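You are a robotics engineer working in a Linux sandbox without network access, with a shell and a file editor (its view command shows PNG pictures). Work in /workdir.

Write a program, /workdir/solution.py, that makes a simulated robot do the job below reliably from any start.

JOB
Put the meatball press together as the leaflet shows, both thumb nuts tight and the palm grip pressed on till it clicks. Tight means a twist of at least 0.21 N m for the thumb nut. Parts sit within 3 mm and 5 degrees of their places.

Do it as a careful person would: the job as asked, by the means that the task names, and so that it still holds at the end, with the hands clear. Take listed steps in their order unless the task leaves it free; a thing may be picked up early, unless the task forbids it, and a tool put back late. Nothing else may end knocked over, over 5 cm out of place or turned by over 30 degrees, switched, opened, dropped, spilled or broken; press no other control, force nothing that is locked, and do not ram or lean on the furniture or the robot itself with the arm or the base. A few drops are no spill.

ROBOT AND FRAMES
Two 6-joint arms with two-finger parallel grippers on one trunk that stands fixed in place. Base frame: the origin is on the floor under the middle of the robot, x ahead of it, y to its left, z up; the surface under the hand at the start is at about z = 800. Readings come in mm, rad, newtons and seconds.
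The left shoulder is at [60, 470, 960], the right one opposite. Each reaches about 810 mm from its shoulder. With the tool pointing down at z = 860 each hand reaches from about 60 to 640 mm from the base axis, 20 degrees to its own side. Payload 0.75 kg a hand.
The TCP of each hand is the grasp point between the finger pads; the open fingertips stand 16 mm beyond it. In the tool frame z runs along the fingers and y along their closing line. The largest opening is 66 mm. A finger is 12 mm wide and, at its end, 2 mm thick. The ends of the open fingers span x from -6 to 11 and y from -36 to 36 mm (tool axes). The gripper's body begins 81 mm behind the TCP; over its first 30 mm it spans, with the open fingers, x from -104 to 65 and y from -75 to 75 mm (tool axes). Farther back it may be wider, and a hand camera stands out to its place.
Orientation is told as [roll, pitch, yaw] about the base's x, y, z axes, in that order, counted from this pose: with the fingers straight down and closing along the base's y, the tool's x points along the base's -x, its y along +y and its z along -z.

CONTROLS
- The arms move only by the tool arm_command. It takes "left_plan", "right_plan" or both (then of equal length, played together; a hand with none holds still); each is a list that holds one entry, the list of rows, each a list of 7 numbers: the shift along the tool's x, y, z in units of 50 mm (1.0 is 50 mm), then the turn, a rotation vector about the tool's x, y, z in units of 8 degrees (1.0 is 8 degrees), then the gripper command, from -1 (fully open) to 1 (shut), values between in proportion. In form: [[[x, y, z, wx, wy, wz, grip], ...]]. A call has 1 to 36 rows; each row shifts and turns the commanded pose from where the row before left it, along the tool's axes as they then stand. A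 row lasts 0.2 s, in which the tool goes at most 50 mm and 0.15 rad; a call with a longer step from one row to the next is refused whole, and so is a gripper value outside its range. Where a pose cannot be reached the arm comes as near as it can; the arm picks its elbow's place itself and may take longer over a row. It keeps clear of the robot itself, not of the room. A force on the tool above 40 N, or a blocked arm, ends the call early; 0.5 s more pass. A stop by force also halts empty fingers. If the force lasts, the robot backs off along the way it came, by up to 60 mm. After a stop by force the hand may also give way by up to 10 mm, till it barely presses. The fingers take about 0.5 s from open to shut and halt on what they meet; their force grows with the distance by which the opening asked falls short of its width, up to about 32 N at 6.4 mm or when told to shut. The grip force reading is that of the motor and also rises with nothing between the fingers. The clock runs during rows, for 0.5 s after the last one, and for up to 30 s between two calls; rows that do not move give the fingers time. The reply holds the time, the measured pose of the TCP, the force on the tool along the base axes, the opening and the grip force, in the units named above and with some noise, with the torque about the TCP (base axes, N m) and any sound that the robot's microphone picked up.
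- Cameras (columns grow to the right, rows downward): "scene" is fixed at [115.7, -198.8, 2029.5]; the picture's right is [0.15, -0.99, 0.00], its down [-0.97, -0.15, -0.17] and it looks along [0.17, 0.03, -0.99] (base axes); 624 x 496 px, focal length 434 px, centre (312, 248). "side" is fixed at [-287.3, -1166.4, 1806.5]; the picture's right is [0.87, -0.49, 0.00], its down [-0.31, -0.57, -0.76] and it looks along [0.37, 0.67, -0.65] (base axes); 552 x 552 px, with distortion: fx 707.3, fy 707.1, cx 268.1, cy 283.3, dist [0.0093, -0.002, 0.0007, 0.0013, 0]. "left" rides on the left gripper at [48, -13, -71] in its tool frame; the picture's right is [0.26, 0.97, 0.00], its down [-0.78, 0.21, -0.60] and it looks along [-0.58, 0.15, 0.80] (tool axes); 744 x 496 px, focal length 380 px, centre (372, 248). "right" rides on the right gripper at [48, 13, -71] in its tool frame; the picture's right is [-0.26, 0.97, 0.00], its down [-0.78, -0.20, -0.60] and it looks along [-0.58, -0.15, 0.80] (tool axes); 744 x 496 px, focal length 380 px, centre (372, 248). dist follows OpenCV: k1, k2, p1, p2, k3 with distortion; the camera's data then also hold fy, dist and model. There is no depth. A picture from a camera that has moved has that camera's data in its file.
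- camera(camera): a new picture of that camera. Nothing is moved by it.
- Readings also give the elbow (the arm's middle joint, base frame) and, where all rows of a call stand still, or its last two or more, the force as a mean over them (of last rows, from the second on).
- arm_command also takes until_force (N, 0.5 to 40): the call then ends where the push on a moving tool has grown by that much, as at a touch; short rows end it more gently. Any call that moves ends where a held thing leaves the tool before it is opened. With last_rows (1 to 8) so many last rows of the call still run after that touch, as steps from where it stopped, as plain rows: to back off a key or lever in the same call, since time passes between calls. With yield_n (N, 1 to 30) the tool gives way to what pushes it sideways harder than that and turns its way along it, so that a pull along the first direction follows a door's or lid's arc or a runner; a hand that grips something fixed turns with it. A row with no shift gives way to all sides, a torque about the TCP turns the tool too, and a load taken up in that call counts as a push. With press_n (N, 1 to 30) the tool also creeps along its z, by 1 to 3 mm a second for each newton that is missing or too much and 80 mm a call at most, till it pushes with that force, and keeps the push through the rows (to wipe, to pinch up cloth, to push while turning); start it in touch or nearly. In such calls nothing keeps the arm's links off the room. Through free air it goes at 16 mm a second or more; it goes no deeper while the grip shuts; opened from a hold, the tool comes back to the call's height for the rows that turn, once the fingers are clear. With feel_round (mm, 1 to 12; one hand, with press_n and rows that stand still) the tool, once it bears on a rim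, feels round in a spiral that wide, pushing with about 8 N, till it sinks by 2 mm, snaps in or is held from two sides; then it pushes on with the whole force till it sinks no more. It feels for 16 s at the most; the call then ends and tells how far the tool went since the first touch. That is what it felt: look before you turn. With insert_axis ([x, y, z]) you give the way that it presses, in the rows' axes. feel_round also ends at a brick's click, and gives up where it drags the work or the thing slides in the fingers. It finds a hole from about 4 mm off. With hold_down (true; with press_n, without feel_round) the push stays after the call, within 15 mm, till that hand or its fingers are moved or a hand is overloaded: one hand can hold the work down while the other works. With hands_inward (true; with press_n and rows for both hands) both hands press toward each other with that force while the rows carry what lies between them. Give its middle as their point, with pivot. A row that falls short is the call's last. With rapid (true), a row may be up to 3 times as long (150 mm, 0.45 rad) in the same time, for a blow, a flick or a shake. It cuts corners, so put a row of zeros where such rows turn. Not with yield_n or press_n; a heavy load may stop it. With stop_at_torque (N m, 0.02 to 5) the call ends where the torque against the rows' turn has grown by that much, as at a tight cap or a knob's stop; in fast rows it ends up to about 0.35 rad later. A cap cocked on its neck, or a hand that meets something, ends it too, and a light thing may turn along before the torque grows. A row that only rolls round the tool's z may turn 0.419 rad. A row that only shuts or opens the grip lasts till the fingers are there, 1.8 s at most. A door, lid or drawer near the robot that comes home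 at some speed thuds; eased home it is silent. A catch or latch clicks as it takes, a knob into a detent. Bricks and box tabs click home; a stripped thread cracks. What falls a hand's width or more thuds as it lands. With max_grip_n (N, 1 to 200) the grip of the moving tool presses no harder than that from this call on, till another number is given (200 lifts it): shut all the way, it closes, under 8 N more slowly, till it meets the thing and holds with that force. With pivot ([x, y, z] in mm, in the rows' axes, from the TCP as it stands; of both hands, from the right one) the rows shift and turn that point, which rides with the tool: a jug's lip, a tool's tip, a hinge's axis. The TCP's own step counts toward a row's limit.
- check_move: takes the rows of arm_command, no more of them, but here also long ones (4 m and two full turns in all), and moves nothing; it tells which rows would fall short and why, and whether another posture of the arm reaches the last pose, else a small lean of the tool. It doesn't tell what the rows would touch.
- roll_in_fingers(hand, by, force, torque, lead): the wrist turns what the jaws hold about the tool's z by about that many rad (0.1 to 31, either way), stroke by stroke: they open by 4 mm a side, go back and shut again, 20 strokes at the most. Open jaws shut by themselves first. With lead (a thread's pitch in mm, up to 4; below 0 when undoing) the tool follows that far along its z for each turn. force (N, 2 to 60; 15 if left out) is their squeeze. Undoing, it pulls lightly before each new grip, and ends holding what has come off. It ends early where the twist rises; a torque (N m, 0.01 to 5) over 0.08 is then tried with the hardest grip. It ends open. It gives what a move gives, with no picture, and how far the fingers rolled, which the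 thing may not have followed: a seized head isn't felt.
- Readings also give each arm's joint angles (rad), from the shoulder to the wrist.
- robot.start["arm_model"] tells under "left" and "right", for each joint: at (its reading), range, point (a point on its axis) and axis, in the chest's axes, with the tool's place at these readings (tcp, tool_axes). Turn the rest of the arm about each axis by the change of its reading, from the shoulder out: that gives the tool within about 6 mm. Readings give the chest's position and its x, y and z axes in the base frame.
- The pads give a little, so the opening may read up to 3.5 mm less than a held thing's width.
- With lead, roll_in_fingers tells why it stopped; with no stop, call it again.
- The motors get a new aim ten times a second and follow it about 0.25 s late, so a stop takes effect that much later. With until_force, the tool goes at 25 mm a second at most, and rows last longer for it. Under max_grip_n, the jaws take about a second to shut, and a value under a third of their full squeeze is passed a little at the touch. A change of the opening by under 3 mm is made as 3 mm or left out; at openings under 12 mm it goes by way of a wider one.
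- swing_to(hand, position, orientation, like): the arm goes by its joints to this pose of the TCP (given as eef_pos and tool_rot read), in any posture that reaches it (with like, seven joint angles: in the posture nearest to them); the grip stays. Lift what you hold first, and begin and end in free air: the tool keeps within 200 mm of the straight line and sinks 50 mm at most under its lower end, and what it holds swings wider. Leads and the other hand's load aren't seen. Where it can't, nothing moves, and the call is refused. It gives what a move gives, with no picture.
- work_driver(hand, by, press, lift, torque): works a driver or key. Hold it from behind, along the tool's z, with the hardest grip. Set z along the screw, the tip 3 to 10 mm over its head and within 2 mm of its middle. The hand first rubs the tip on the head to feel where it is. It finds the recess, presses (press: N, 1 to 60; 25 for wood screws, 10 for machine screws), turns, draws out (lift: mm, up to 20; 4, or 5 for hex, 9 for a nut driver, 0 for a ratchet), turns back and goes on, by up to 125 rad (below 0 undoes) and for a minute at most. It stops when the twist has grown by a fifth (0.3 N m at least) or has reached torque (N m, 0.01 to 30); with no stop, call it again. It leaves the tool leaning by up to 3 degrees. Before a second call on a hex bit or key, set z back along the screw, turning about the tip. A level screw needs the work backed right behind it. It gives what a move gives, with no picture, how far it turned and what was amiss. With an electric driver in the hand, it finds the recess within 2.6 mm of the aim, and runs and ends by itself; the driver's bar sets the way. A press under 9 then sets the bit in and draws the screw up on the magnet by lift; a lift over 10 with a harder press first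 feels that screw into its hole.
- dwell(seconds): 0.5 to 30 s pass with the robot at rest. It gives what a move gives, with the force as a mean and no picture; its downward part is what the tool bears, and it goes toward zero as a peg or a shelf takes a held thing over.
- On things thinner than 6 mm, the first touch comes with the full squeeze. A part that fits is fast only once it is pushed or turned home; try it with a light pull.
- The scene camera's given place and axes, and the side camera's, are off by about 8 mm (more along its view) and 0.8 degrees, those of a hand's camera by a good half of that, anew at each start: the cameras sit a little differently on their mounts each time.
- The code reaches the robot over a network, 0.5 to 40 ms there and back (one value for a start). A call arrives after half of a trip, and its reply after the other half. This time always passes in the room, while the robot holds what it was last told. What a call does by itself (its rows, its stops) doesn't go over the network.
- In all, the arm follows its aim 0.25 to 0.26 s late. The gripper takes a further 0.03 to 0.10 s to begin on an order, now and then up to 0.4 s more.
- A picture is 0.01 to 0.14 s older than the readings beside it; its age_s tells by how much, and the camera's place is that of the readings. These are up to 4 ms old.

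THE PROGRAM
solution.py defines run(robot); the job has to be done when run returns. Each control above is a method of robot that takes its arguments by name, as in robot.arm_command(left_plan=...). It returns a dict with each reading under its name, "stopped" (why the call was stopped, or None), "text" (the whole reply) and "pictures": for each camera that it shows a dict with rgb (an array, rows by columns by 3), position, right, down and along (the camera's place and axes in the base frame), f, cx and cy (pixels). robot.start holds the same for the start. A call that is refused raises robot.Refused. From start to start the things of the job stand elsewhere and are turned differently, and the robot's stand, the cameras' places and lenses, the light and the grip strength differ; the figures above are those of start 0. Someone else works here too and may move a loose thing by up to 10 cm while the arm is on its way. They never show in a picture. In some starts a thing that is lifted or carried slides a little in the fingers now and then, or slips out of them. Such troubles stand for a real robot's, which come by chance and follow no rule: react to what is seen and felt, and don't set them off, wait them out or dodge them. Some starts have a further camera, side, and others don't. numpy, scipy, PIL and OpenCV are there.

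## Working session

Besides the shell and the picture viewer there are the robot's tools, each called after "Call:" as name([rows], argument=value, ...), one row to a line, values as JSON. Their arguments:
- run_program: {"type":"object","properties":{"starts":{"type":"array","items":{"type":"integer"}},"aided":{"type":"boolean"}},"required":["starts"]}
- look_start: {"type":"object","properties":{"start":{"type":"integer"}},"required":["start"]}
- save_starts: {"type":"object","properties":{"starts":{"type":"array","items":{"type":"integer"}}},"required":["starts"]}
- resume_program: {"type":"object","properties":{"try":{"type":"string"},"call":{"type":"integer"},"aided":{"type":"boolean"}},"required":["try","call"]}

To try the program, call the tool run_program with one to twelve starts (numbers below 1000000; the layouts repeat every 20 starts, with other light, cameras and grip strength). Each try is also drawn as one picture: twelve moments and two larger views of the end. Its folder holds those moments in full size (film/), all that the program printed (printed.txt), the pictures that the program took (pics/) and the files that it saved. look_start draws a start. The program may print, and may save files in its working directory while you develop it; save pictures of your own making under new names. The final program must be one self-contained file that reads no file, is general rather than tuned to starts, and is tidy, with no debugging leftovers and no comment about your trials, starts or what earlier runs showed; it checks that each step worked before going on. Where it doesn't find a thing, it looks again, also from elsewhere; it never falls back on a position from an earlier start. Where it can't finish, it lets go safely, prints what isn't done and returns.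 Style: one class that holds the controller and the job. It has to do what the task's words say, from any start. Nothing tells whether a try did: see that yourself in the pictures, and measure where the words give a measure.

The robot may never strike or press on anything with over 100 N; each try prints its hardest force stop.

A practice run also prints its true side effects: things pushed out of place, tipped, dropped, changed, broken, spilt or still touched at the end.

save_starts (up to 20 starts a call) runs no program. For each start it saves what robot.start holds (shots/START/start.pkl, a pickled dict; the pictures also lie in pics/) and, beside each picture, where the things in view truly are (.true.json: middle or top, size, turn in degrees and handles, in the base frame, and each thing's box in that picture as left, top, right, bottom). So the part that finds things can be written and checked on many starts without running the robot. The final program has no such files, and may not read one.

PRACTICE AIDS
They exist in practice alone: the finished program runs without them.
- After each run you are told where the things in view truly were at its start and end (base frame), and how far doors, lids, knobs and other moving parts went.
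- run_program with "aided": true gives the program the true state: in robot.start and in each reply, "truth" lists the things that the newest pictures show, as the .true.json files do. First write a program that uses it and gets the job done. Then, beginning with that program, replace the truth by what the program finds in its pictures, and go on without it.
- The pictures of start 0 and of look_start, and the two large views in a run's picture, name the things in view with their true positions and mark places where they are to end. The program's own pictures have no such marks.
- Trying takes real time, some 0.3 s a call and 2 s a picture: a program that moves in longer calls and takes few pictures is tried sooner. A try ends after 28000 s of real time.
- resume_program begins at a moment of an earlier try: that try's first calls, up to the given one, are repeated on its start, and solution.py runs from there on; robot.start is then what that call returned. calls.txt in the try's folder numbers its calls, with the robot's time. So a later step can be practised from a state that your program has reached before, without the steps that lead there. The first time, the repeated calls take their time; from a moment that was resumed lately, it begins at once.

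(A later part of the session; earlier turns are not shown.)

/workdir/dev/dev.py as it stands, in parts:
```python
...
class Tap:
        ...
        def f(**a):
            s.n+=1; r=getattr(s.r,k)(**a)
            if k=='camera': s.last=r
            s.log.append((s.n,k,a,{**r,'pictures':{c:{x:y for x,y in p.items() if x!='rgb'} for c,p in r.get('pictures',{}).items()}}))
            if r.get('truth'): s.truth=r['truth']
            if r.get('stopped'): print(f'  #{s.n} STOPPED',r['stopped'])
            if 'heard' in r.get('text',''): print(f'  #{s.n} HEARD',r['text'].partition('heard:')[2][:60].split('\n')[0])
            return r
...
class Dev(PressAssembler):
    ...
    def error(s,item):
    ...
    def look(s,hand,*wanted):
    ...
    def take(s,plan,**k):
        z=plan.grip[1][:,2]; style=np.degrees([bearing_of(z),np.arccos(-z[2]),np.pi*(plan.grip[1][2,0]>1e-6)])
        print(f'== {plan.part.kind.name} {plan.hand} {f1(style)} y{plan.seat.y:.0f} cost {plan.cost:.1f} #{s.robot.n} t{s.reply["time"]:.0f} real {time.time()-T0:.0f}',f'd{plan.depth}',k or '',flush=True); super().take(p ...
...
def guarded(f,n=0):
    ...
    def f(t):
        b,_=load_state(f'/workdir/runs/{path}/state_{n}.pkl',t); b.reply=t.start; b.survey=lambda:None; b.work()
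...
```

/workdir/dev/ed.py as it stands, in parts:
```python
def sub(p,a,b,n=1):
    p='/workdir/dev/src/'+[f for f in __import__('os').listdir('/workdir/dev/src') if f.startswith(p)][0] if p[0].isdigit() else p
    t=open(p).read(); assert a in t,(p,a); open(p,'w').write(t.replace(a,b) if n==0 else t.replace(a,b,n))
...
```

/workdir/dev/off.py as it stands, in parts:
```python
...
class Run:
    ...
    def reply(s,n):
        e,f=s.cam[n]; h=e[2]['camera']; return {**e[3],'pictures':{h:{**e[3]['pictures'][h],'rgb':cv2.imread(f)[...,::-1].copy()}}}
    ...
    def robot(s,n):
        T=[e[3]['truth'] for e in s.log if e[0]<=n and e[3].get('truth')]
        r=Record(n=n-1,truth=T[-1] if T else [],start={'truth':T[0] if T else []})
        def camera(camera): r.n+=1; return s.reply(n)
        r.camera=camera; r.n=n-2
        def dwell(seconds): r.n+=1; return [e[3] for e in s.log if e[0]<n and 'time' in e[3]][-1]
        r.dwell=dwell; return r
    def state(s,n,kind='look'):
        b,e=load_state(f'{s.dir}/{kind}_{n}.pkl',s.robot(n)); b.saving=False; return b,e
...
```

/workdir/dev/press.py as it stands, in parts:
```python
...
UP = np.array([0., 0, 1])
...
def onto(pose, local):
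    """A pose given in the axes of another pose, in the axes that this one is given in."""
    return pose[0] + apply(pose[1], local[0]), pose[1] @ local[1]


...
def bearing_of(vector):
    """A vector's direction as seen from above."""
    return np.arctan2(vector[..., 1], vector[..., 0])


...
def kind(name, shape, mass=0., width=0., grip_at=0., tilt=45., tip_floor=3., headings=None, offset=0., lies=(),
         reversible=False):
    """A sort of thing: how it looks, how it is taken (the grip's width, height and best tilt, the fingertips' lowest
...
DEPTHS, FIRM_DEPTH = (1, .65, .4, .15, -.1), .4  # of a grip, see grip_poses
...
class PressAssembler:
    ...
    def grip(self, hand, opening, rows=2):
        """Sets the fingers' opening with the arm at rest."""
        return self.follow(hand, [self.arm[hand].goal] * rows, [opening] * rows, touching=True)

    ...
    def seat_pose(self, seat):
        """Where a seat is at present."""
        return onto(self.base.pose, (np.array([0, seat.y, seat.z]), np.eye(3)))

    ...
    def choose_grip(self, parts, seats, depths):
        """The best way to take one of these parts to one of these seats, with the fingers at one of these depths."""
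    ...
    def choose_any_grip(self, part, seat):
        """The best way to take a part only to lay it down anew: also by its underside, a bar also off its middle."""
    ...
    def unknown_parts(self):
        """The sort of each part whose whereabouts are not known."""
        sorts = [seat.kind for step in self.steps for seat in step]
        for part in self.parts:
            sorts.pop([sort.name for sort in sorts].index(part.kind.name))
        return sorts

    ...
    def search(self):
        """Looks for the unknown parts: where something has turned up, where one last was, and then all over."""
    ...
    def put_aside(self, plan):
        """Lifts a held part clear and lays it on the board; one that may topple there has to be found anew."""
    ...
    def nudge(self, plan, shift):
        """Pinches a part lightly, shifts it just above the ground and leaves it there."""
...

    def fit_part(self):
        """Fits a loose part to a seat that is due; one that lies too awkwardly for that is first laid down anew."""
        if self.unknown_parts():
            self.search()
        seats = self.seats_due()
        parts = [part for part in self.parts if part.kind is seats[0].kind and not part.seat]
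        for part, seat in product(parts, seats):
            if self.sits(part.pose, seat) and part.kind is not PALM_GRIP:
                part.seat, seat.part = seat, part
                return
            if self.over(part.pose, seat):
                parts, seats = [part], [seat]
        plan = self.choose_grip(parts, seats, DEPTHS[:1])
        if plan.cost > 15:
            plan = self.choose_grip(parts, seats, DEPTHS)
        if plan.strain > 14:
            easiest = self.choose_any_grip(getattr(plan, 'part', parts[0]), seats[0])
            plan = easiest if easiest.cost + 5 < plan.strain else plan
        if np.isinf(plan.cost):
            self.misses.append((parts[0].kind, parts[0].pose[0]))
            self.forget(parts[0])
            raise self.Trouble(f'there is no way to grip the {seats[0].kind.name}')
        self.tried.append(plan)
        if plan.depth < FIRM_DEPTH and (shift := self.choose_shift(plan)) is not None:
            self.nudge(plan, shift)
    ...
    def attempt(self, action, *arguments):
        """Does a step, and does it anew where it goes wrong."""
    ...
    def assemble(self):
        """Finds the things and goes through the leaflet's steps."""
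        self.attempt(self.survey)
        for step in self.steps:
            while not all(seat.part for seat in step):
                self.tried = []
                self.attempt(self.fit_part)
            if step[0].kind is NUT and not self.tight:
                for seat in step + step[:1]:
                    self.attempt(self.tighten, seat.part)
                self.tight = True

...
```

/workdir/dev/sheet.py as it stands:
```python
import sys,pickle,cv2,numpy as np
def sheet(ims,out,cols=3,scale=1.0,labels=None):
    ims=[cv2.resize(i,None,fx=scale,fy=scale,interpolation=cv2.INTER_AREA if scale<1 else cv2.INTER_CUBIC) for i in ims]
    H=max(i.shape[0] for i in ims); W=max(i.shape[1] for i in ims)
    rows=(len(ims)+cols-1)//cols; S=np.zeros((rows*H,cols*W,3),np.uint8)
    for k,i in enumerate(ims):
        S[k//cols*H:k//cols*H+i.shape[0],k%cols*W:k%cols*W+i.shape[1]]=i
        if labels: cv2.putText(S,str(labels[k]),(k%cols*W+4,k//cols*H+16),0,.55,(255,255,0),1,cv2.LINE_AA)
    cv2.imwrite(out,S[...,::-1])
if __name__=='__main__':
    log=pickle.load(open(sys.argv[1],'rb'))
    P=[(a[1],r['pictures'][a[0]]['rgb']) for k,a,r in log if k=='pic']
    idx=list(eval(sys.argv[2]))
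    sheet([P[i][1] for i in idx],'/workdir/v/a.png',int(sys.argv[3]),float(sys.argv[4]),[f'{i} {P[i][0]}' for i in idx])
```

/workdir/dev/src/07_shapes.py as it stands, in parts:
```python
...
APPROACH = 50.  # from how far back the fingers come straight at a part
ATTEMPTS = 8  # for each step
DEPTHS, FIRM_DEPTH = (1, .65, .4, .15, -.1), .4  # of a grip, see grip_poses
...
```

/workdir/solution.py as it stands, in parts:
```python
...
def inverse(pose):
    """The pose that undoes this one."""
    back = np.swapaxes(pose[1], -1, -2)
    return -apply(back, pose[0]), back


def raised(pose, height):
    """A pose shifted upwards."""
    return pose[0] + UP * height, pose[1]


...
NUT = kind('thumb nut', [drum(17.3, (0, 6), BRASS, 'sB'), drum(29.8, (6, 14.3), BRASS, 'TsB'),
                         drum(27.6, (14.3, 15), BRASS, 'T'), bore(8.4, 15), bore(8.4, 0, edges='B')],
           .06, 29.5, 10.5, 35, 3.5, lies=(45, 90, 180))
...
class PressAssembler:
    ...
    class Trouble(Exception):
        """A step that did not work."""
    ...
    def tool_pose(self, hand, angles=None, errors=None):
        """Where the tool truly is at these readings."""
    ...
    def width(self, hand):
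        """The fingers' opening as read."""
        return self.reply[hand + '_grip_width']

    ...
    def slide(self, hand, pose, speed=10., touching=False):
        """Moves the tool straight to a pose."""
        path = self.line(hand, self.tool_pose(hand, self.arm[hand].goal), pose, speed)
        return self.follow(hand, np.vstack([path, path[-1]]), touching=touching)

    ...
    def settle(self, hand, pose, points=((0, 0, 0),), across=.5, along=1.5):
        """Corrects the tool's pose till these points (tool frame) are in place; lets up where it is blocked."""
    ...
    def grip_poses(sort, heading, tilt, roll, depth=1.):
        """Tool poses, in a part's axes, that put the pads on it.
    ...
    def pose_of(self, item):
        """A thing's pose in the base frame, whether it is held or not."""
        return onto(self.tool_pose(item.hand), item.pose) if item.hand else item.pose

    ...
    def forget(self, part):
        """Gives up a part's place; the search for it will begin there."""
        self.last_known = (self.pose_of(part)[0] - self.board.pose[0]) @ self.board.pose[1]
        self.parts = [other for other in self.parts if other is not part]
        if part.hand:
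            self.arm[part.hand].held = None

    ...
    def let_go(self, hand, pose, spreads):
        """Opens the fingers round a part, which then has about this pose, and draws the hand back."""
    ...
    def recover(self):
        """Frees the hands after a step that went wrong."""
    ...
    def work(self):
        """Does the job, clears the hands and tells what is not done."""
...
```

```bash
cd /workdir/dev; export OPENBLAS_NUM_THREADS=1; cat > t_cramp.py <<'EOF'
from off import *
import time
from multiprocessing import Pool
def one(name):
  try:
    R=Run(name)
    ns=sorted(int(f.split('_')[-1][:-4]) for f in glob.glob(R.dir+'/state_*.pkl'))
    b,_=R.state(ns[0],'state')
    if b.unknown_parts(): return name,'unknown'
    b.tried=[]
    t=time.time()
    places=[p.pose for p in b.parts]; out=[]; cr=[]
    for step in b.steps:
        parts=[p for p in b.parts if p.kind is step[0].kind]
        for p in parts:
            g=b.choose_grip([p],step,DEPTHS[:3])
            if g.strain>9: out.append((p.kind.name,round(float(g.strain),1),getattr(g,'depth',None))); cr.append((p,step[0]))
        for p,s in zip(parts,step): p.pose=b.seat_pose(s)
    for p,q in zip(b.parts,places): p.pose=q
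    now=[]
    for p,s in cr:
        g=b.choose_any_grip(p,s)
        z=onto(g.origin,g.grip)[1][:,2] if np.isfinite(g.cost) else UP
        now.append((round(float(g.cost),1),getattr(g,'depth',None),getattr(g,'hand',None),np.degrees([bearing_of(z),np.arccos(-z[2])]).round().tolist()))
    return name,out,now,round(time.time()-t)
  except Exception as e: return name,repr(e)
names=sys.argv[1:]
with Pool(6) as P:
    for r in P.imap(one,names): print(*r,flush=True)
EOF
nproc; cd /workdir/runs; N=$(ls -d 030_start* 031_start* 032_start* 033_start* 036_start* 037_start*); cd ../dev; timeout 560 python3 t_cramp.py $(for n in $N; do echo $n/; done | sed 's/\///') 2>&1 | grep -v "^ " | cut -c1-220
```

```text
2
030_start0 unknown
030_start16 [] [] 196
030_start19 [] [] 194
030_start3 [] [] 179
030_start5 [] [] 276
030_start8 unknown
031_start10 [] [] 234
031_start11 [('thumb nut', 27.2, np.float64(1.0))] [(12.4, np.float64(0.4), 'right', [16.0, 21.0])] 242
031_start12 [] [] 279
031_start13 [] [] 201
031_start14 [] [] 225
031_start15 [] [] 263
032_start11 [('thumb nut', 20.1, np.float64(1.0))] [(12.1, np.float64(0.4), 'right', [18.0, 22.0])] 210
```

```bash
cd /workdir/dev; pkill -f t_cramp.py; sed -i 's/^ATTEMPTS = 8 /ATTEMPTS = 12 /' src/07_shapes.py; python3 build.py final; cp -r src src_038; cp ../solution.py final_038.py; wc -l ../solution.py; awk 'length>120' ../solution.py | wc -l; python3 -m pyflakes ../solution.py 2>&1 | head; python3 -c "
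import ast;ast.parse(open('/workdir/solution.py').read());print('ok')"; grep -n "open(\|pickle\|truth\|import " ../solution.py; diff final_035.py ../solution.py | head -120
```

```text
2051 ../solution.py
0
python3.13: No module named pyflakes
ok
5:from functools import partial
6:from itertools import product
7:from types import SimpleNamespace as Record
9:import cv2
10:import numpy as np
11:from scipy.spatial.transform import Rotation
260,261c260,261
< ATTEMPTS = 8  # for each step
< DEPTHS = 1, .65, .4, .15, -.1  # of a grip, see grip_poses
---
> ATTEMPTS = 12  # for each step
> DEPTHS, FIRM_DEPTH = (1, .65, .4, .15, -.1), .4  # of a grip, see grip_poses
330c330,331
<                    block((200, 900), (-900, 900), (0, 100)), block((-88, 120), (-845, -408), (0, 4))])
---
>                    block((200, 900), (-900, 900), (0, 45)), block((255, 900), (-900, 900), (0, 100)),
>                    block((-88, 120), (-845, -408), (0, 4))])
645a647,655
> def has_its_colour(views, fits):
>     """Whether, in these views, a thing is red or brass just inside those of its fitted edges where it should be."""
>     tints = []
>     for view, edges in [(view, fit.edges) for view, fit in zip(views, fits) if fit.count]:
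>         rows, columns = nearest_pixels(view, edges.pixels - edges.normals * np.maximum(1.5 * edges.scale, 2)[:, None])
>         tints += list(view.maps[edges.look, rows, columns][np.isin(edges.look, (RED, BRASS))])
>     return not tints or np.median(tints) > .15
> 
> 
976,978c986,991
<         for option in sorted(map(rated, self.ways(hand, arm.goal, goal)), key=lambda option: option.cost):
<             if best.gap < 0 and keeps(option, best.gap):
<                 best = option
---
>         for _ in range(3):
>             for option in sorted(map(rated, self.ways(hand, arm.goal, goal)), key=lambda option: option.cost):
>                 if best.gap < 0 and keeps(option, best.gap):
>                     best = option
>             if best.gap > -8:
>                 break
1001c1014
<         A depth below 1 takes the part nearer to the fingertips, and one below 0.4 also higher up.
---
>         A depth below 1 takes the part nearer to the fingertips, and one below FIRM_DEPTH also higher up.
1007,1008c1020,1021
<         share = np.minimum((sort.grip_at - sort.tip_floor) / drop, np.maximum(depth, .4))
<         level = np.minimum(sort.grip_at + 10 * np.maximum(.4 - depth, 0), sort.height - 3 + share * drop)
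---
>         share = np.minimum((sort.grip_at - sort.tip_floor) / drop, np.maximum(depth, FIRM_DEPTH))
>         level = np.minimum(sort.grip_at + 10 * np.maximum(FIRM_DEPTH - depth, 0), sort.height - 3 + share * drop)
1055c1068
<                       cost=roll / 180 + 10 * (1 - depth)**2 + 3 * (1 - depth))
---
>                       depth=depth, cost=roll / 180 + 10 * (1 - depth)**2 + 3 * (1 - depth))
1086c1099,1100
<                                       grip=(grips[0][i], grips[1][i]), strain=picking[i] + choices.cost[i])
---
>                                       grip=(grips[0][i], grips[1][i]), depth=choices.depth[i],
>                                       strain=picking[i] + choices.cost[i])
1106c1120
<                               grip=(grips[0][i], grips[1][i]))
---
>                               grip=(grips[0][i], grips[1][i]), depth=choices.depth[i])
1108a1123,1140
>     def choose_shift(self, plan):
>         """For a part that can only be pinched by its edge: a short, level shift that lets it be gripped in full."""
>         part, hand = plan.part, plan.hand
>         position, axes = raised(onto(plan.origin, plan.grip), 4)
>         hold, best = Record(kind=part.kind, pose=inverse(plan.grip)), Record(cost=np.inf, shift=None)
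>         for length, direction in product((20, 40), spin(2, np.radians(np.arange(0, 360, 30)))[..., 0]):
>             shift = length * direction
>             positions = position + np.outer(np.linspace(0, 1, 6), shift)
>             angles = self.readings_for(hand, positions, np.broadcast_to(axes, (len(positions), 3, 3)))
>             gaps = self.clearance(hand, angles, part.kind.width, hold, [part], others=())
>             if gaps.min() > min(gaps[0], 2) - 1 > -10:
>                 part.pose = plan.origin[0] + shift, plan.origin[1]
>                 cost = self.choose_grip([part], [plan.seat], DEPTHS[:1]).cost + length / 10
>                 if cost < best.cost:
>                     best = Record(cost=cost, shift=shift)
>         part.pose = plan.origin
>         return best.shift
> 
1428c1460
<                 fits.append(fit)
---
>                 fits += [fit] * bool(has_its_colour(near, singly))
1592c1624
<     def take(self, plan):
---
>     def take(self, plan, lightly=False):
1609c1641
<         self.grip(hand, 0, 4)
---
>         self.grip(hand, sort.width - 2.5 if lightly else 0, 4)
1807a1840,1849
>     def nudge(self, plan, shift):
>         """Pinches a part lightly, shifts it just above the ground and leaves it there."""
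>         hand = plan.hand
>         self.take(plan, lightly=True)
>         position, axes = self.tool_pose(hand)
>         for step in (UP * 4, UP * 4 + shift):
>             self.slide(hand, (position + step, axes), 4)
>         self.settle(hand, (position + shift, axes), across=3, along=1)
>         self.let_go(hand, self.pose_of(plan.part), [3, 3, .5, .01, .01, .05])
> 
1938a1981,1983
>         if plan.depth < FIRM_DEPTH and (shift := self.choose_shift(plan)) is not None:
>             self.nudge(plan, shift)
>             raise self.Trouble(f'the {seats[0].kind.name} had to be shifted to make room for the fingers')
```

Call:
run_program(starts=[211,212,213,214,215,216])

```text
start 211: the program ran to its end; ended at 2718 s after 1504 calls; force stops 0; side effects: none; picture: runs/038_start211/film.png
truly, at the start (base frame, mm): catch cup middle [448.0, 358.0, 827.0], turned -90.0 degrees; cradle plate middle [460.0, 217.0, 824.0], turned -90.0 degrees; brass die middle [375.0, -220.0, 822.0], turned 56.0 degrees; seal ring middle [448.0, -223.0, 819.0], turned -90.0 degrees; press barrel middle [450.0, -349.0, 838.0], turned -150.0 degrees; press plunger middle [390.0, -153.0, 863.0], turned 0.0 degrees; bridge bar middle [384.0, 217.0, 822.0], turned -90.0 degrees; short spacer middle [280.0, 140.0, 826.0], turned -97.0 degrees; long spacer middle [374.0, 330.0, 848.0], turned -23.0 degrees; short spacer middle [315.0, 193.0, 835.0], turned -176.0 degrees; long spacer middle [309.0, 331.0, 848.0], turned -113.0 degrees; thumb nut middle [518.0, -40.0, 807.0], turned -153.0 degrees; thumb nut middle [315.0, -267.0, 816.0], turned 3.0 degrees; palm grip middle [348.0, -336.0, 825.0], turned -90.0 degrees; press base middle [398.0, 12.0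, 902.0], turned -90.0 degrees; draining board middle [398.0, 12.0, 812.0], turned -90.0 degrees
truly, at the end (base frame, mm): catch cup middle [398.0, 13.0, 847.0], turned 20.0 degrees; cradle plate middle [399.0, 11.0, 888.0], turned -90.0 degrees; brass die middle [399.0, 12.0, 902.0], turned -78.0 degrees; seal ring middle [399.0, 12.0, 906.0], turned -119.0 degrees; press barrel middle [400.0, 12.0, 938.0], turned -68.0 degrees; press plunger middle [400.0, 12.0, 970.0], turned -77.0 degrees; bridge bar middle [399.0, 11.0, 973.0], turned -90.0 degrees; short spacer middle [398.0, -51.0, 855.0], turned 146.0 degrees; long spacer middle [399.0, 73.0, 928.0], turned -22.0 degrees; short spacer middle [399.0, 73.0, 855.0], turned -147.0 degrees; long spacer middle [398.0, -51.0, 928.0], turned 0.0 degrees; thumb nut middle [399.0, 74.0, 985.0], turned 179.0 degrees; thumb nut middle [398.0, -50.0, 985.0], turned -15.0 degrees; palm grip middle [400.0, 12.0, 1026.0], turned 47.0 degrees; meatball press leaflet middle [389.0, -618.0, 933.0], turned -90.0 degrees
truly, parts that move: light key slides from 0 (shut) to 1 (open) mm: -0 at the start, -0 to -0 on the way, -0 at the end; tare key slides from 0 (shut) to 1 (open) mm: -0 at the start, -0 to -0 on the way, -0 at the end
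Trouble: the thumb nut is not where it was
Trouble: the thumb nut had to be shifted to make room for the fingers
Trouble: the thumb nut is not where it was
Trouble: the thumb nut had to be shifted to make room for the fingers
Trouble: the thumb nut is not where it was
Trouble: the thumb nut had to be shifted to make room for the fingers
Trouble: the thumb nut is not where it was
Trouble: the thumb nut had to be shifted to make room for the fingers
Trouble: the thumb nut is not where it was
Trouble: the thumb nut had to be shifted to make room for the fingers
The press is put together.

start 212: the program ran to its end; ended at 2178 s after 1342 calls; force stops 0; side effects: none; picture: runs/038_start212/film.png
truly, at the start (base frame, mm): catch cup middle [398.0, 308.0, 827.0], turned -90.0 degrees; cradle plate middle [410.0, 167.0, 824.0], turned -90.0 degrees; brass die middle [414.0, -175.0, 822.0], turned -123.0 degrees; seal ring middle [398.0, -273.0, 819.0], turned -90.0 degrees; press barrel middle [424.0, -344.0, 838.0], turned 57.0 degrees; press plunger middle [279.0, -269.0, 863.0], turned -14.0 degrees; bridge bar middle [334.0, 167.0, 822.0], turned -90.0 degrees; short spacer middle [276.0, 97.0, 835.0], turned -90.0 degrees; long spacer middle [266.0, -64.0, 848.0], turned -99.0 degrees; short spacer middle [275.0, 311.0, 835.0], turned 113.0 degrees; long spacer middle [326.0, 335.0, 848.0], turned 133.0 degrees; thumb nut middle [353.0, -181.0, 816.0], turned -89.0 degrees; thumb nut middle [260.0, -332.0, 816.0], turned 60.0 degrees; palm grip middle [330.0, -381.0, 825.0], turned 149.0 degrees; press base middle [348.0, -38.0, 902.0], turned -90.0 degrees; draining board middle [348.0, -38.0, 812.0], turned -90.0 degrees
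truly, at the end (base frame, mm): catch cup middle [349.0, -38.0, 847.0], turned -160.0 degrees; cradle plate middle [348.0, -39.0, 888.0], turned -90.0 degrees; brass die middle [348.0, -38.0, 902.0], turned 111.0 degrees; seal ring middle [349.0, -38.0, 906.0], turned 61.0 degrees; press barrel middle [349.0, -37.0, 938.0], turned 147.0 degrees; press plunger middle [349.0, -38.0, 970.0], turned 129.0 degrees; bridge bar middle [349.0, -39.0, 973.0], turned -90.0 degrees; short spacer middle [349.0, 24.0, 855.0], turned 70.0 degrees; long spacer middle [349.0, 24.0, 928.0], turned -138.0 degrees; short spacer middle [348.0, -101.0, 855.0], turned -20.0 degrees; long spacer middle [348.0, -101.0, 928.0], turned -124.0 degrees; thumb nut middle [349.0, -100.0, 985.0], turned 146.0 degrees; thumb nut middle [349.0, 24.0, 985.0], turned 125.0 degrees; palm grip middle [349.0, -38.0, 1026.0], turned -73.0 degrees; meatball press leaflet middle [348.0, -657.0, 933.0], turned -89.0 degrees; zip bag of flour middle [543.0, -380.0, 828.0], turned -76.0 degrees
The press is put together.

start 213: the program ran to its end; ended at 2146 s after 1329 calls; force stops 0; side effects: none; picture: runs/038_start213/film.png
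truly, at the start (base frame, mm): catch cup middle [498.0, 308.0, 827.0], turned -90.0 degrees; cradle plate middle [510.0, 167.0, 824.0], turned -90.0 degrees; brass die middle [474.0, -206.0, 822.0], turned 90.0 degrees; seal ring middle [498.0, -273.0, 819.0], turned -90.0 degrees; press barrel middle [485.0, -382.0, 838.0], turned 92.0 degrees; press plunger middle [398.0, -188.0, 863.0], turned -90.0 degrees; bridge bar middle [434.0, 167.0, 822.0], turned -90.0 degrees; short spacer middle [532.0, -30.0, 835.0], turned -137.0 degrees; long spacer middle [539.0, -81.0, 848.0], turned -73.0 degrees; short spacer middle [375.0, 152.0, 835.0], turned -126.0 degrees; long spacer middle [427.0, 294.0, 848.0], turned -67.0 degrees; thumb nut middle [398.0, -258.0, 816.0], turned -90.0 degrees; thumb nut middle [420.0, -354.0, 816.0], turned -6.0 degrees; palm grip middle [364.0, -411.0, 825.0], turned -110.0 degrees; press base middle [448.0, -38.0, 902.0], turned -90.0 degrees; draining board middle [448.0, -38.0, 812.0], turned -90.0 degrees
truly, at the end (base frame, mm): catch cup middle [447.0, -39.0, 847.0], turned 17.0 degrees; cradle plate middle [449.0, -38.0, 888.0], turned -90.0 degrees; brass die middle [449.0, -38.0, 902.0], turned 22.0 degrees; seal ring middle [450.0, -38.0, 906.0], turned 168.0 degrees; press barrel middle [450.0, -37.0, 938.0], turned -178.0 degrees; press plunger middle [449.0, -36.0, 970.0], turned 168.0 degrees; bridge bar middle [448.0, -37.0, 973.0], turned -89.0 degrees; short spacer middle [449.0, -100.0, 855.0], turned 101.0 degrees; long spacer middle [448.0, -99.0, 928.0], turned -88.0 degrees; short spacer middle [448.0, 25.0, 855.0], turned -161.0 degrees; long spacer middle [447.0, 24.0, 928.0], turned -162.0 degrees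; thumb nut middle [448.0, 24.0, 985.0], turned 99.0 degrees; thumb nut middle [449.0, -100.0, 985.0], turned 94.0 degrees; palm grip middle [449.0, -36.0, 1026.0], turned 29.0 degrees; meatball press leaflet middle [490.0, -665.0, 933.0], turned -91.0 degrees
The press is put together.

start 214: the program ran to its end; ended at 2058 s after 1265 calls; force stops 0; side effects: none; picture: runs/038_start214/film.png
truly, at the start (base frame, mm): catch cup middle [462.0, 356.0, 827.0], turned -69.0 degrees; cradle plate middle [490.0, 217.0, 824.0], turned -90.0 degrees; brass die middle [497.0, -127.0, 822.0], turned -43.0 degrees; seal ring middle [478.0, -223.0, 819.0], turned -90.0 degrees; press barrel middle [454.0, -311.0, 838.0], turned 78.0 degrees; press plunger middle [390.0, -280.0, 863.0], turned -175.0 degrees; bridge bar middle [414.0, 217.0, 822.0], turned -90.0 degrees; short spacer middle [355.0, 220.0, 835.0], turned -64.0 degrees; long spacer middle [561.0, 340.0, 839.0], turned -94.0 degrees; short spacer middle [400.0, 333.0, 835.0], turned 121.0 degrees; long spacer middle [362.0, 384.0, 848.0], turned -147.0 degrees; thumb nut middle [337.0, -257.0, 816.0], turned 148.0 degrees; thumb nut middle [337.0, -114.0, 816.0], turned -156.0 degrees; palm grip middle [353.0, -198.0, 825.0], turned 27.0 degrees; press base middle [428.0, 12.0, 902.0], turned -90.0 degrees; draining board middle [428.0, 12.0, 812.0], turned -90.0 degrees
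truly, at the end (base frame, mm): catch cup middle [429.0, 11.0, 847.0], turned 42.0 degrees; cradle plate middle [428.0, 12.0, 888.0], turned -90.0 degrees; brass die middle [429.0, 12.0, 902.0], turned -123.0 degrees; seal ring middle [429.0, 13.0, 906.0], turned -118.0 degrees; press barrel middle [429.0, 13.0, 938.0], turned -92.0 degrees; press plunger middle [430.0, 13.0, 970.0], turned -44.0 degrees; bridge bar middle [429.0, 12.0, 973.0], turned -90.0 degrees; short spacer middle [429.0, 74.0, 855.0], turned 133.0 degrees; long spacer middle [429.0, -50.0, 928.0], turned -122.0 degrees; short spacer middle [429.0, -50.0, 855.0], turned 50.0 degrees; long spacer middle [428.0, 75.0, 928.0], turned 96.0 degrees; thumb nut middle [429.0, -50.0, 985.0], turned 57.0 degrees; thumb nut middle [428.0, 74.0, 985.0], turned 168.0 degrees; palm grip middle [430.0, 13.0, 1026.0], turned -62.0 degrees; meatball press leaflet middle [483.0, -617.0, 933.0], turned -87.0 degrees
The press is put together.

start 215: the program ran to its end; ended at 2137 s after 1272 calls; force stops 0; side effects: none; picture: runs/038_start215/film.png
truly, at the start (base frame, mm): catch cup middle [448.0, 308.0, 827.0], turned -90.0 degrees; cradle plate middle [460.0, 167.0, 824.0], turned -90.0 degrees; brass die middle [448.0, -188.0, 822.0], turned -90.0 degrees; seal ring middle [448.0, -273.0, 819.0], turned -90.0 degrees; press barrel middle [355.0, -267.0, 838.0], turned -94.0 degrees; press plunger middle [376.0, -163.0, 863.0], turned 58.0 degrees; bridge bar middle [384.0, 167.0, 822.0], turned -90.0 degrees; short spacer middle [323.0, 277.0, 835.0], turned -100.0 degrees; long spacer middle [483.0, 32.0, 848.0], turned 176.0 degrees; short spacer middle [312.0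, 93.0, 835.0], turned 47.0 degrees; long spacer middle [368.0, 277.0, 848.0], turned 64.0 degrees; thumb nut middle [367.0, -390.0, 816.0], turned 8.0 degrees; thumb nut middle [309.0, -73.0, 816.0], turned 20.0 degrees; palm grip middle [335.0, -334.0, 825.0], turned 93.0 degrees; press base middle [398.0, -38.0, 902.0], turned -90.0 degrees; draining board middle [398.0, -38.0, 812.0], turned -90.0 degrees
truly, at the end (base frame, mm): catch cup middle [399.0, -40.0, 847.0], turned 29.0 degrees; cradle plate middle [398.0, -39.0, 888.0], turned -90.0 degrees; brass die middle [398.0, -38.0, 902.0], turned 145.0 degrees; seal ring middle [399.0, -38.0, 906.0], turned 174.0 degrees; press barrel middle [399.0, -37.0, 938.0], turned -156.0 degrees; press plunger middle [399.0, -38.0, 970.0], turned 112.0 degrees; bridge bar middle [398.0, -39.0, 973.0], turned -90.0 degrees; short spacer middle [399.0, -100.0, 855.0], turned 162.0 degrees; long spacer middle [398.0, 23.0, 928.0], turned -109.0 degrees; short spacer middle [399.0, 24.0, 855.0], turned 32.0 degrees; long spacer middle [398.0, -101.0, 928.0], turned 160.0 degrees; thumb nut middle [398.0, -100.0, 985.0], turned 80.0 degrees; thumb nut middle [398.0, 24.0, 985.0], turned -32.0 degrees; palm grip middle [399.0, -38.0, 1026.0], turned -146.0 degrees; meatball press leaflet middle [412.0, -662.0, 933.0], turned -89.0 degrees
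Trouble: the left arm was stopped: stopped in row 5 (left hand): the held thing left the tool; the commanded pose is now the measured one
The press is put together.

start 216: the program ran to its end; ended at 2280 s after 1462 calls; force stops 0; side effects: none; picture: runs/038_start216/film.png
truly, at the start (base frame, mm): catch cup middle [498.0, 408.0, 827.0], turned -90.0 degrees; cradle plate middle [524.0, 258.0, 824.0], turned 100.0 degrees; brass die middle [498.0, -88.0, 822.0], turned -90.0 degrees; seal ring middle [498.0, -173.0, 819.0], turned -90.0 degrees; press barrel middle [498.0, -263.0, 838.0], turned -90.0 degrees; press plunger middle [428.0, -88.0, 863.0], turned -120.0 degrees; bridge bar middle [434.0, 267.0, 822.0], turned -90.0 degrees; short spacer middle [391.0, 316.0, 835.0], turned 157.0 degrees; long spacer middle [330.0, 419.0, 839.0], turned -6.0 degrees; short spacer middle [420.0, 388.0, 835.0], turned -41.0 degrees; long spacer middle [360.0, 236.0, 848.0], turned 117.0 degrees; thumb nut middle [564.0, -121.0, 810.0], turned -41.0 degrees; thumb nut middle [398.0, -221.0, 816.0], turned -90.0 degrees; palm grip middle [416.0, -305.0, 825.0], turned -56.0 degrees; press base middle [448.0, 62.0, 902.0], turned -90.0 degrees; draining board middle [448.0, 62.0, 812.0], turned -90.0 degrees
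truly, at the end (base frame, mm): catch cup middle [449.0, 63.0, 847.0], turned 180.0 degrees; cradle plate middle [448.0, 61.0, 888.0], turned 90.0 degrees; brass die middle [449.0, 62.0, 902.0], turned -141.0 degrees; seal ring middle [449.0, 62.0, 906.0], turned -120.0 degrees; press barrel middle [450.0, 63.0, 938.0], turned 40.0 degrees; press plunger middle [450.0, 63.0, 970.0], turned -162.0 degrees; bridge bar middle [449.0, 61.0, 973.0], turned -89.0 degrees; short spacer middle [449.0, 0.0, 855.0], turned -86.0 degrees; long spacer middle [449.0, 0.0, 928.0], turned -107.0 degrees; short spacer middle [449.0, 124.0, 855.0], turned -45.0 degrees; long spacer middle [449.0, 124.0, 928.0], turned 137.0 degrees; thumb nut middle [449.0, 0.0, 985.0], turned -54.0 degrees; thumb nut middle [448.0, 124.0, 985.0], turned 33.0 degrees; palm grip middle [450.0, 63.0, 1026.0], turned 79.0 degrees; meatball press leaflet middle [474.0, -565.0, 933.0], turned -93.0 degrees
Trouble: the right arm was stopped: stopped in row 7 (right hand): the held thing left the tool; the commanded pose is now the measured one
The press is put together.
```

```bash
cd /workdir/dev; cat ed.py | head -30; python3 - <<'EOF'
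from ed import *
sub('07',"DEPTHS, FIRM_DEPTH = (1, .65, .4, .15, -.1), .4  # of a grip, see grip_poses\n",
 "DEPTHS, FIRM_DEPTH = (1, .65, .4, .15, -.1), .4  # of a grip, see grip_poses\nAWKWARD = 14  # the cost above which a grip counts as awkward\n")
sub('70',"        if plan.strain > 14:\n","        if plan.strain > AWKWARD:\n")
sub('30','''    def choose_shift(self, plan):''','''    def hemmed_in(self):
        """The parts that will be awkward to grip once the press has grown to their step, with a seat and that cost."""
        places, found = [part.pose for part in self.parts], []
        for step in self.steps:
            pairs = list(zip([part for part in self.parts if part.kind is step[0].kind], step))
            found += [(part, seat, self.choose_grip([part], step, DEPTHS[:3]).strain) for part, seat in pairs]
            for part, seat in pairs:
                part.pose = self.seat_pose(seat)
        for part, pose in zip(self.parts, places):
            part.pose = pose
        return [(part, seat, cost) for part, seat, cost in found if cost > AWKWARD]

    def choose_shift(self, plan):''')
sub('70','''    def fit_part(self):''','''    def make_room(self):
        """Lays the parts that the press would hem in on a free stretch of the board, while they are easier to grip."""
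        if self.unknown_parts():
            self.search()
        for part, seat, cost in self.hemmed_in():
            plan = self.choose_any_grip(part, seat)
            if plan.cost < cost and plan.depth >= FIRM_DEPTH:
                self.tried.append(plan)
                self.take(plan)
                self.put_aside(plan)

    def fit_part(self):''')
sub('70','''        self.attempt(self.survey)
''','''        self.attempt(self.survey)
        self.attempt(self.make_room)
''')
EOF
grep -n "def take\|def put_aside\|def fit_part\|def make_room\|wrap\b" dev.py devbot.py wrap.py | head -20
```

```text
def sub(p,a,b,n=1):
    p='/workdir/dev/src/'+[f for f in __import__('os').listdir('/workdir/dev/src') if f.startswith(p)][0] if p[0].isdigit() else p
    t=open(p).read(); assert a in t,(p,a); open(p,'w').write(t.replace(a,b) if n==0 else t.replace(a,b,n))
def redo(p,name,new):
    """replace a whole def"""
    import re,os
    p='/workdir/dev/src/'+[f for f in os.listdir('/workdir/dev/src') if f.startswith(p)][0]
    L=open(p).read().split('\n'); i=[k for k,l in enumerate(L) if l.lstrip().startswith(f'def {name}(')][0]; ind=len(L[i])-len(L[i].lstrip()); j=i+1
    while j<len(L) and (not L[j].strip() or len(L[j])-len(L[j].lstrip())>ind): j+=1
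    while not L[j-1].strip(): j-=1
    open(p,'w').write('\n'.join(L[:i]+(new.strip('\n').split('\n') if new else [])+L[j+(not new):]))
dev.py:72:    def take(s,plan,**k):
dev.py:75:    def fit_part(s):
wrap.py:2:import glob,io,tokenize,ast,textwrap,re
```

```bash
cd /workdir/dev; cat dev.py | head -150; cat build.py
```

```text
import pickle,time,sys,traceback,os
from press import *
import press
np.set_printoptions(precision=1,suppress=True,linewidth=200)
KINDS={'catch cup':CUP,'short spacer':SHORT_SPACER,'cradle plate':CRADLE,'brass die':DIE,'seal ring':RING,'press barrel':BARREL,'press plunger':PLUNGER,'long spacer':LONG_SPACER,'bridge bar':BRIDGE,'thumb nut':NUT,'palm grip':PALM_GRIP}
def _kinds(): return {k:v for k,v in vars(press).items() if isinstance(v,Record) and hasattr(v,'shape') and hasattr(v,'mass')}
class _P(pickle.Pickler):
    def persistent_id(s,o):
        if isinstance(o,Record) and hasattr(o,'mass'):
            for k,v in _kinds().items():
                if v is o: return k
class _U(pickle.Unpickler):
    def persistent_load(s,k): return _kinds()[k]
def f1(v): return '('+','.join(f'{x:.1f}' for x in v).replace('-0.0','0').replace('.0','')+')'
class Tap:
    def __init__(s,robot,n=0): s.r=robot; s.start=robot.start; s.Refused=robot.Refused; s.n=n; s.log=[]; s.truth=robot.start.get('truth',[]); s.last=None
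    def __getattr__(s,k):
        def f(**a):
            s.n+=1; r=getattr(s.r,k)(**a)
            if k=='camera': s.last=r
            s.log.append((s.n,k,a,{**r,'pictures':{c:{x:y for x,y in p.items() if x!='rgb'} for c,p in r.get('pictures',{}).items()}}))
            if r.get('truth'): s.truth=r['truth']
            if r.get('stopped'): print(f'  #{s.n} STOPPED',r['stopped'])
            if 'heard' in r.get('text',''): print(f'  #{s.n} HEARD',r['text'].partition('heard:')[2][:60].split('\n')[0])
            return r
        return f
class Dev(PressAssembler):
    saving=True
    def save(s,name,**extra):
        if s.saving:
            with open(name,'wb') as f: _P(f).dump(({k:v for k,v in s.__dict__.items() if k not in ('robot','mishaps','survey')},extra))
    def error(s,item):
        T=s.robot.truth; b=[t for t in T if t['name']=='press base']
        if b: s.tb=b[0]
        c=[t for t in T if KINDS.get(t['name']) is item.kind]
        if not c or not hasattr(s,'tb'): return ''
        P,R=s.pose_of(item); mine=(P+R[:,2]*item.kind.height/2-s.base.pose[0])@s.base.pose[1]
        rel=[(np.array(t['centre'])-[*s.tb['centre'][:2],809])@spin(2,np.radians(s.tb['yaw']+90)) for t in c]
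        i=np.argmin([np.linalg.norm(r-mine) for r in rel])
        return f'at{f1(mine)} e{f1(mine-rel[i])} t{np.degrees(np.arccos(min(R[2,2],1))):.0f}/{c[i]["tilt"]}'
    def look(s,hand,*wanted):
        n=s.robot.n+2; s.save(f'look_{n}.pkl',hand=hand,wanted=wanted or getattr(s,'inspecting',())); t0=time.time()
        v=super().look(hand,*wanted)
        q=lambda f:f'{f.quality*100:.0f}/{f.support:.0f}/s{f.surprise:.0f}'+('' if f.good else '!') if f.count else '-'
        bad=[f'{p.kind.name}:{q(p.fit)}' for p in s.parts if hasattr(p,'fit') and p.fit.count>25 and not p.fit.good and not any(p is w for w in wanted) and getattr(p.fit,'told',0)==0]
        for p in s.parts:
            if hasattr(p,'fit'): p.fit.told=1
        print(f'  #{n} {hand[0]} B{q(s.base.fit)}',*[f'{q(w.fit)} {s.error(w)}' for w in wanted],*bad,flush=True)
        return v
    def retrace(s,part,views):
        before=part.pose; super().retrace(part,views)
        if part.pose is not before: print(f'  SLID #{s.robot.n} {part.kind.name} by {np.linalg.norm(part.pose[0]-before[0]):.0f} turn {np.degrees(np.linalg.norm(turn_vector(part.pose[1]@before[1].T))):.0f}')
    def inspect(s,plan,hands):
        s.inspecting=(plan.part,)
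        try: super().inspect(plan,hands)
        finally: s.inspecting=()
        f=plan.part.fit; print(f'      held {f.quality*100:.0f}/{f.support:.0f}/s{f.surprise:.0f}'+('' if f.good else '!'),s.error(plan.part),flush=True)
    def arrivals(s):
        s.save(f'arrivals_{s.robot.n+1}.pkl'); r=super().arrivals(); T=s.robot.truth; b=[t for t in T if t['name']=='draining board']
        loose=[(t['name'],(np.array(t['centre'])-b[0]['centre'])[:2]) for t in T if b and any(k is KINDS.get(t['name']) for k in s.unknown_parts())] if b else []
        print(f'  ARRIVED #{s.robot.n}',*map(f1,r),'true',*[f1(v) for _,v in loose],flush=True); return r
    def centre(s,plan):
        loc=lambda:f1((s.pose_of(plan.part)[0]-s.base.pose[0])@s.base.pose[1]); a=loc(); n=s.robot.n; super().centre(plan); s.state(plan.hand,f'centre {a}->{loc()} in {s.robot.n-n}')
    def view_from(s,hand):
        v=super().view_from(hand); v.n=s.robot.n; return v
    def state(s,h,tag):
        r=s.reply; print(f'  #{s.robot.n} {tag} F{f1(r[h+"_force"])} w{r[h+"_grip_width"]}',flush=True)
    def wiggle(s,plan,start,end,radius):
        super().wiggle(plan,start,end,radius); s.state(plan.hand,f'wiggle {radius} to {end:.0f}: {s.height(plan.part):.1f}')
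    def release(s,plan):
        s.state(plan.hand,f'release at {s.height(plan.part):.1f}'); super().release(plan)
    def take(s,plan,**k):
        z=plan.grip[1][:,2]; style=np.degrees([bearing_of(z),np.arccos(-z[2]),np.pi*(plan.grip[1][2,0]>1e-6)])
        print(f'== {plan.part.kind.name} {plan.hand} {f1(style)} y{plan.seat.y:.0f} cost {plan.cost:.1f} #{s.robot.n} t{s.reply["time"]:.0f} real {time.time()-T0:.0f}',f'd{plan.depth}',k or '',flush=True); super().take(plan,**k); s.state(plan.hand,f'gripped {s.reply[plan.hand+"_grip_force"]} N')
    def fit_part(s):
        s.save(f'state_{s.robot.n}.pkl'); super().fit_part()
    def tighten(s,nut):
        s.save(f'state_{s.robot.n}.pkl'); print(f'== tighten y{nut.seat.y} #{s.robot.n} real {time.time()-T0:.0f}'); super().tighten(nut); print('   ',nut.strokes.hand,np.degrees(nut.strokes.tilt),np.degrees(nut.strokes.headings))
    def swing(s,nut,a,b):
        t=super().swing(nut,a,b)
        if b<a: s.tw.append(t)
        return t
    def stroke(s,nut):
        s.tw=[]; r=super().stroke(nut); c=[t for t in s.robot.truth if t['name']=='thumb nut' and abs(t['centre'][1]-nut.pose[0][1])<30]
        print(f'    #{s.robot.n}',' '.join(f'{t*100:.0f}' for t in s.tw),*[(t['foot_top_z'][0]-809,t['yaw']) for t in c],f'{nut.strokes.height:.1f}',flush=True); return r
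    def candidates(s,*a):
        f=super().candidates(*a); FITS.extend(f); return f
    def find(s,views,*a):
        s.save(f'find_{s.robot.n}.pkl',views=[Record(n=v.n,hand=v.hand,angles=v.angles,opening=v.opening,balls=v.balls) for v in views],a=a)
        n=len(s.parts); FITS.clear(); super().find(views,*a); t=s.robot.truth
        if n==0: s.robot.truth=s.robot.start.get('truth',[])
        for p in s.parts[n:]: print('  FOUND' if n else '  found',p.kind.name,max(f'{f.merit:.2f}' for f in FITS if f.pose is p.pose),s.error(p))
        s.robot.truth=t; print('  missing',[k.name for k in s.unknown_parts()],f'real {time.time()-T0:.0f}',flush=True)
FITS=[]
T0=time.time()
def load_state(path,robot,cls=Dev):
    d,extra=_U(open(path,'rb')).load(); b=cls.__new__(cls); b.__dict__.update(d); b.robot=robot; b.mishaps=b.Trouble,getattr(robot,'Refused',b.Trouble); return b,Record(**extra)
def guarded(f,n=0):
    def run(robot):
        t=Tap(robot,n); out=sys.stdout; sys.stdout=open('trace.txt','w',buffering=1)
        try: f(t)
        except Exception: traceback.print_exc(file=sys.stdout,limit=-3)
        print(f'end #{t.n} real {time.time()-T0:.0f}'); pickle.dump(t.log,open('log.pkl','wb')); sys.stdout=out
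        for l in open('trace.txt'):
            if any(k in l for k in ('Trouble','Error','FOUND','end #','Giving','Not done','together','DROP','ARRIVED')) and 'raise' not in l: print(l.strip()[:120])
    return run
run=guarded(lambda t:Dev(t).work())
def resumed(path,n):
    def f(t):
        b,_=load_state(f'/workdir/runs/{path}/state_{n}.pkl',t); b.reply=t.start; b.survey=lambda:None; b.work()
    return guarded(f,n)
class Clumsy(Dev):
    """drops parts on purpose in mid-carry"""
    share=.3
    def tighten(s,nut): pass
    def bring(s,plan):
        if not hasattr(s,'dice'): s.dice=np.random.default_rng(int(abs(sum(s.robot.start['left_eef_pos'])*10))); s.dropped=[]
        s.armed=plan.part.kind.name not in s.dropped and len(s.tried)==1 and s.dice.random()<s.share
        try: super().bring(plan)
        finally: s.armed=False
    def follow(s,hand,path,openings=None,touching=False,push=0.):
        a=s.arm[hand]
        if getattr(s,'armed',0) and a.held and len(path)>10:
            s.armed=False; k=int(s.dice.integers(1,min(len(path)-2,18))); sort=a.held.kind; s.dropped.append(sort.name)
            super().follow(hand,path[:k+2],[0]*k+[min(sort.width+10,66)]*2,True); z=s.height(a.held); s.grip(hand,min(sort.width+10,66),3); s.grip(hand,0,4)
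            print(f'  DROP #{s.robot.n} {sort.name} row {k}/{len(path)} from {z:.0f} w{s.width(hand)}'); raise s.Trouble('injected')
        return super().follow(hand,path,openings,touching,push)
import glob,sys
def build():
    t=''.join(open(f).read() for f in sorted(glob.glob('/workdir/dev/src/*.py')))
    open('/workdir/dev/press.py','w').write(t); return t
if __name__=='__main__':
    t=build()
    if len(sys.argv)>1 and sys.argv[1]=='final': open('/workdir/solution.py','w').write(t)
    elif len(sys.argv)>1: open('/workdir/solution.py','w').write(f"import sys\nsys.path.insert(0,'/workdir/dev')\nfrom {sys.argv[1]} import run\n")
```

```bash
cd /workdir/dev; export OPENBLAS_NUM_THREADS=1; python3 build.py; cat > t_cramp.py <<'EOF'
from off import *
import time
from multiprocessing import Pool
def one(name):
  try:
    R=Run(name)
    ns=sorted(int(f.split('_')[-1][:-4]) for f in glob.glob(R.dir+'/state_*.pkl'))
    for n in ns:
        b,_=R.state(n,'state')
        if not b.unknown_parts(): break
    b.tried=[]
    t=time.time(); out=[]
    for p,s,c in b.hemmed_in():
        g=b.choose_any_grip(p,s)
        z=onto(g.origin,g.grip)[1][:,2] if np.isfinite(g.cost) else UP
        out.append((p.kind.name,round(float(c),1),'now',round(float(g.cost),1),float(getattr(g,'depth',9)),getattr(g,'hand',None),np.degrees([bearing_of(z),np.arccos(-z[2])]).round().tolist()))
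    return name,n,out,round(time.time()-t)
  except Exception as e: return name,repr(e)
with Pool(2) as P:
    for r in P.imap(one,sys.argv[1:]): print(*r,flush=True)
EOF
timeout 570 python3 t_cramp.py 037_start111 037_start131 037_start151 037_start171 032_start17 032_start18 032_start2 032_start7 033_start20 033_start21 033_start24 033_start26 033_start29 030_start8 2>&1 | grep -v "^ " | cut -c1-220
```

```text
037_start111 47 [] 85
037_start131 47 [('thumb nut', 20.5, 'now', 14.1, 0.15, 'right', [72.0, 39.0])] 85
037_start151 47 [('thumb nut', 41.4, 'now', 14.6, 0.4, 'right', [16.0, 20.0])] 91
037_start171 47 [('thumb nut', 23.1, 'now', 15.1, 0.15, 'right', [84.0, 39.0])] 89
032_start17 47 [] 135
032_start18 47 [] 103
032_start2 47 [] 84
032_start7 47 [] 116
033_start20 47 [] 114
033_start21 47 [] 99
```

```bash
cd /workdir/dev; pkill -f t_cramp.py; rm -r src; cp -r src_038 src; python3 - <<'EOF'
from ed import *
sub('50','''    def take(self, plan, lightly=False):''','''    def pinch(self, hand, sort, pose):
        """Takes a part lightly by its edge: lower if the fingers miss it, higher if they catch something else too."""
        opening = self.arm[hand].opening
        for _ in range(5):
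            self.grip(hand, sort.width - 2.5, 4)
            caught = self.width(hand) > sort.width + 2
            if not caught and self.reply[hand + '_grip_force'] > 4:
                return
            self.grip(hand, opening, 3)
            pose = raised(pose, 1.5 if caught else -1.5)
            self.settle(hand, pose, across=1, along=.6)
        raise self.Trouble(f'the fingers find no hold on the {sort.name}')

    def take(self, plan, lightly=False):''')
sub('50','''        self.grip(hand, sort.width - 2.5 if lightly else 0, 4)
''','''        if lightly:
            self.pinch(hand, sort, onto(part.pose, plan.grip))
        else:
            self.grip(hand, 0, 4)
''')
sub('50','''        for step in (UP * 4, UP * 4 + shift):
            self.slide(hand, (position + step, axes), 4)
        self.settle''','''        self.slide(hand, (position + UP + shift, axes), 3)
        self.settle''')
sub('50','Pinches a part lightly, shifts it just above the ground and leaves it there.','Pinches a part lightly, shifts it over the ground and leaves it there.')
sub('30','raised(onto(plan.origin, plan.grip), 4)','raised(onto(plan.origin, plan.grip), 2)')
EOF
cat > exp_nudge.py <<'EOF'
from dev import *
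class X(Dev):
    def grip(s,hand,opening,rows=2):
        r=super().grip(hand,opening,rows); s.state(hand,f'grip {opening:.0f}: {s.reply[hand+"_grip_force"]} N z{s.tool_pose(hand)[0][2]:.1f}'); return r
    def assemble(s):
        s.attempt(s.survey)
        if s.unknown_parts(): s.attempt(s.search)
        for k in range(3): 
            try: s.trial(k)
            except s.mishaps as t: print('Trouble:',t); s.recover()
    def nut(s): return max((p for p in s.parts if p.kind is NUT),key=lambda p:p.pose[0][0])
    def trial(s,k):
        if s.unknown_parts(): s.search()
        part=s.nut(); x=onto(inverse(s.board.pose),part.pose)[0][0]
        if x>123:
            g=s.grip_poses(NUT,*np.radians([[80.],[45.],[0.]]),np.array([1. if x>134 else -.1]))
            plan=Record(hand='right',part=part,origin=(part.pose[0],s.board.pose[1]),seat=s.steps[9][0],grip=(g[0][0],g[1][0]),cost=0,depth=1)
            s.tried=[plan]
            if x>134:
                s.take(plan); P,R=s.tool_pose('right'); s.slide('right',(P+s.board.pose[1][:,0]*(132-x),R),4); s.let_go('right',s.pose_of(part),[2,2,.5,.01,.01,.05]); s.look('right',part)
                g=s.grip_poses(NUT,*np.radians([[20.],[20.],[0.]]),np.array([1.]))
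                plan.grip=(g[0][0],g[1][0]); plan.origin=(part.pose[0],s.board.pose[1]); x=onto(inverse(s.board.pose),part.pose)[0][0]
                s.take(plan); P,R=s.tool_pose('right'); s.slide('right',(P+s.board.pose[1][:,0]*(118-x),R),3,touching=True); s.let_go('right',s.pose_of(part),[2,2,.5,.01,.01,.05]); s.look('right',part)
        hand,head,tilt=[('right',80.,45.),('left',-90.,55.),('right',90.,50.)][k]
        g=s.grip_poses(NUT,*np.radians([[head],[tilt],[0.]]),np.array([-.1]))
        plan=Record(hand=hand,part=part,origin=(part.pose[0],s.board.pose[1]),seat=s.steps[9][0],grip=(g[0][0],g[1][0]),cost=0,depth=-.1)
        s.tried=[plan]; true=lambda:[t['centre'] for t in s.robot.truth if t['name']=='thumb nut' and t['centre'][0]>480]
        a=s.error(part)
        s.nudge(plan,s.board.pose[1][:,0]*20); s.look(hand,part)
        print('DROP nudge',k,a,'->',s.error(part),part.fit.good)
        if not part.fit.good: s.forget(part)
run=guarded(lambda t:X(t).work())
EOF
python3 build.py exp_nudge; cat ../solution.py; python3 -c "import exp_nudge"
```

```text
import sys
sys.path.insert(0,'/workdir/dev')
from exp_nudge import run
```

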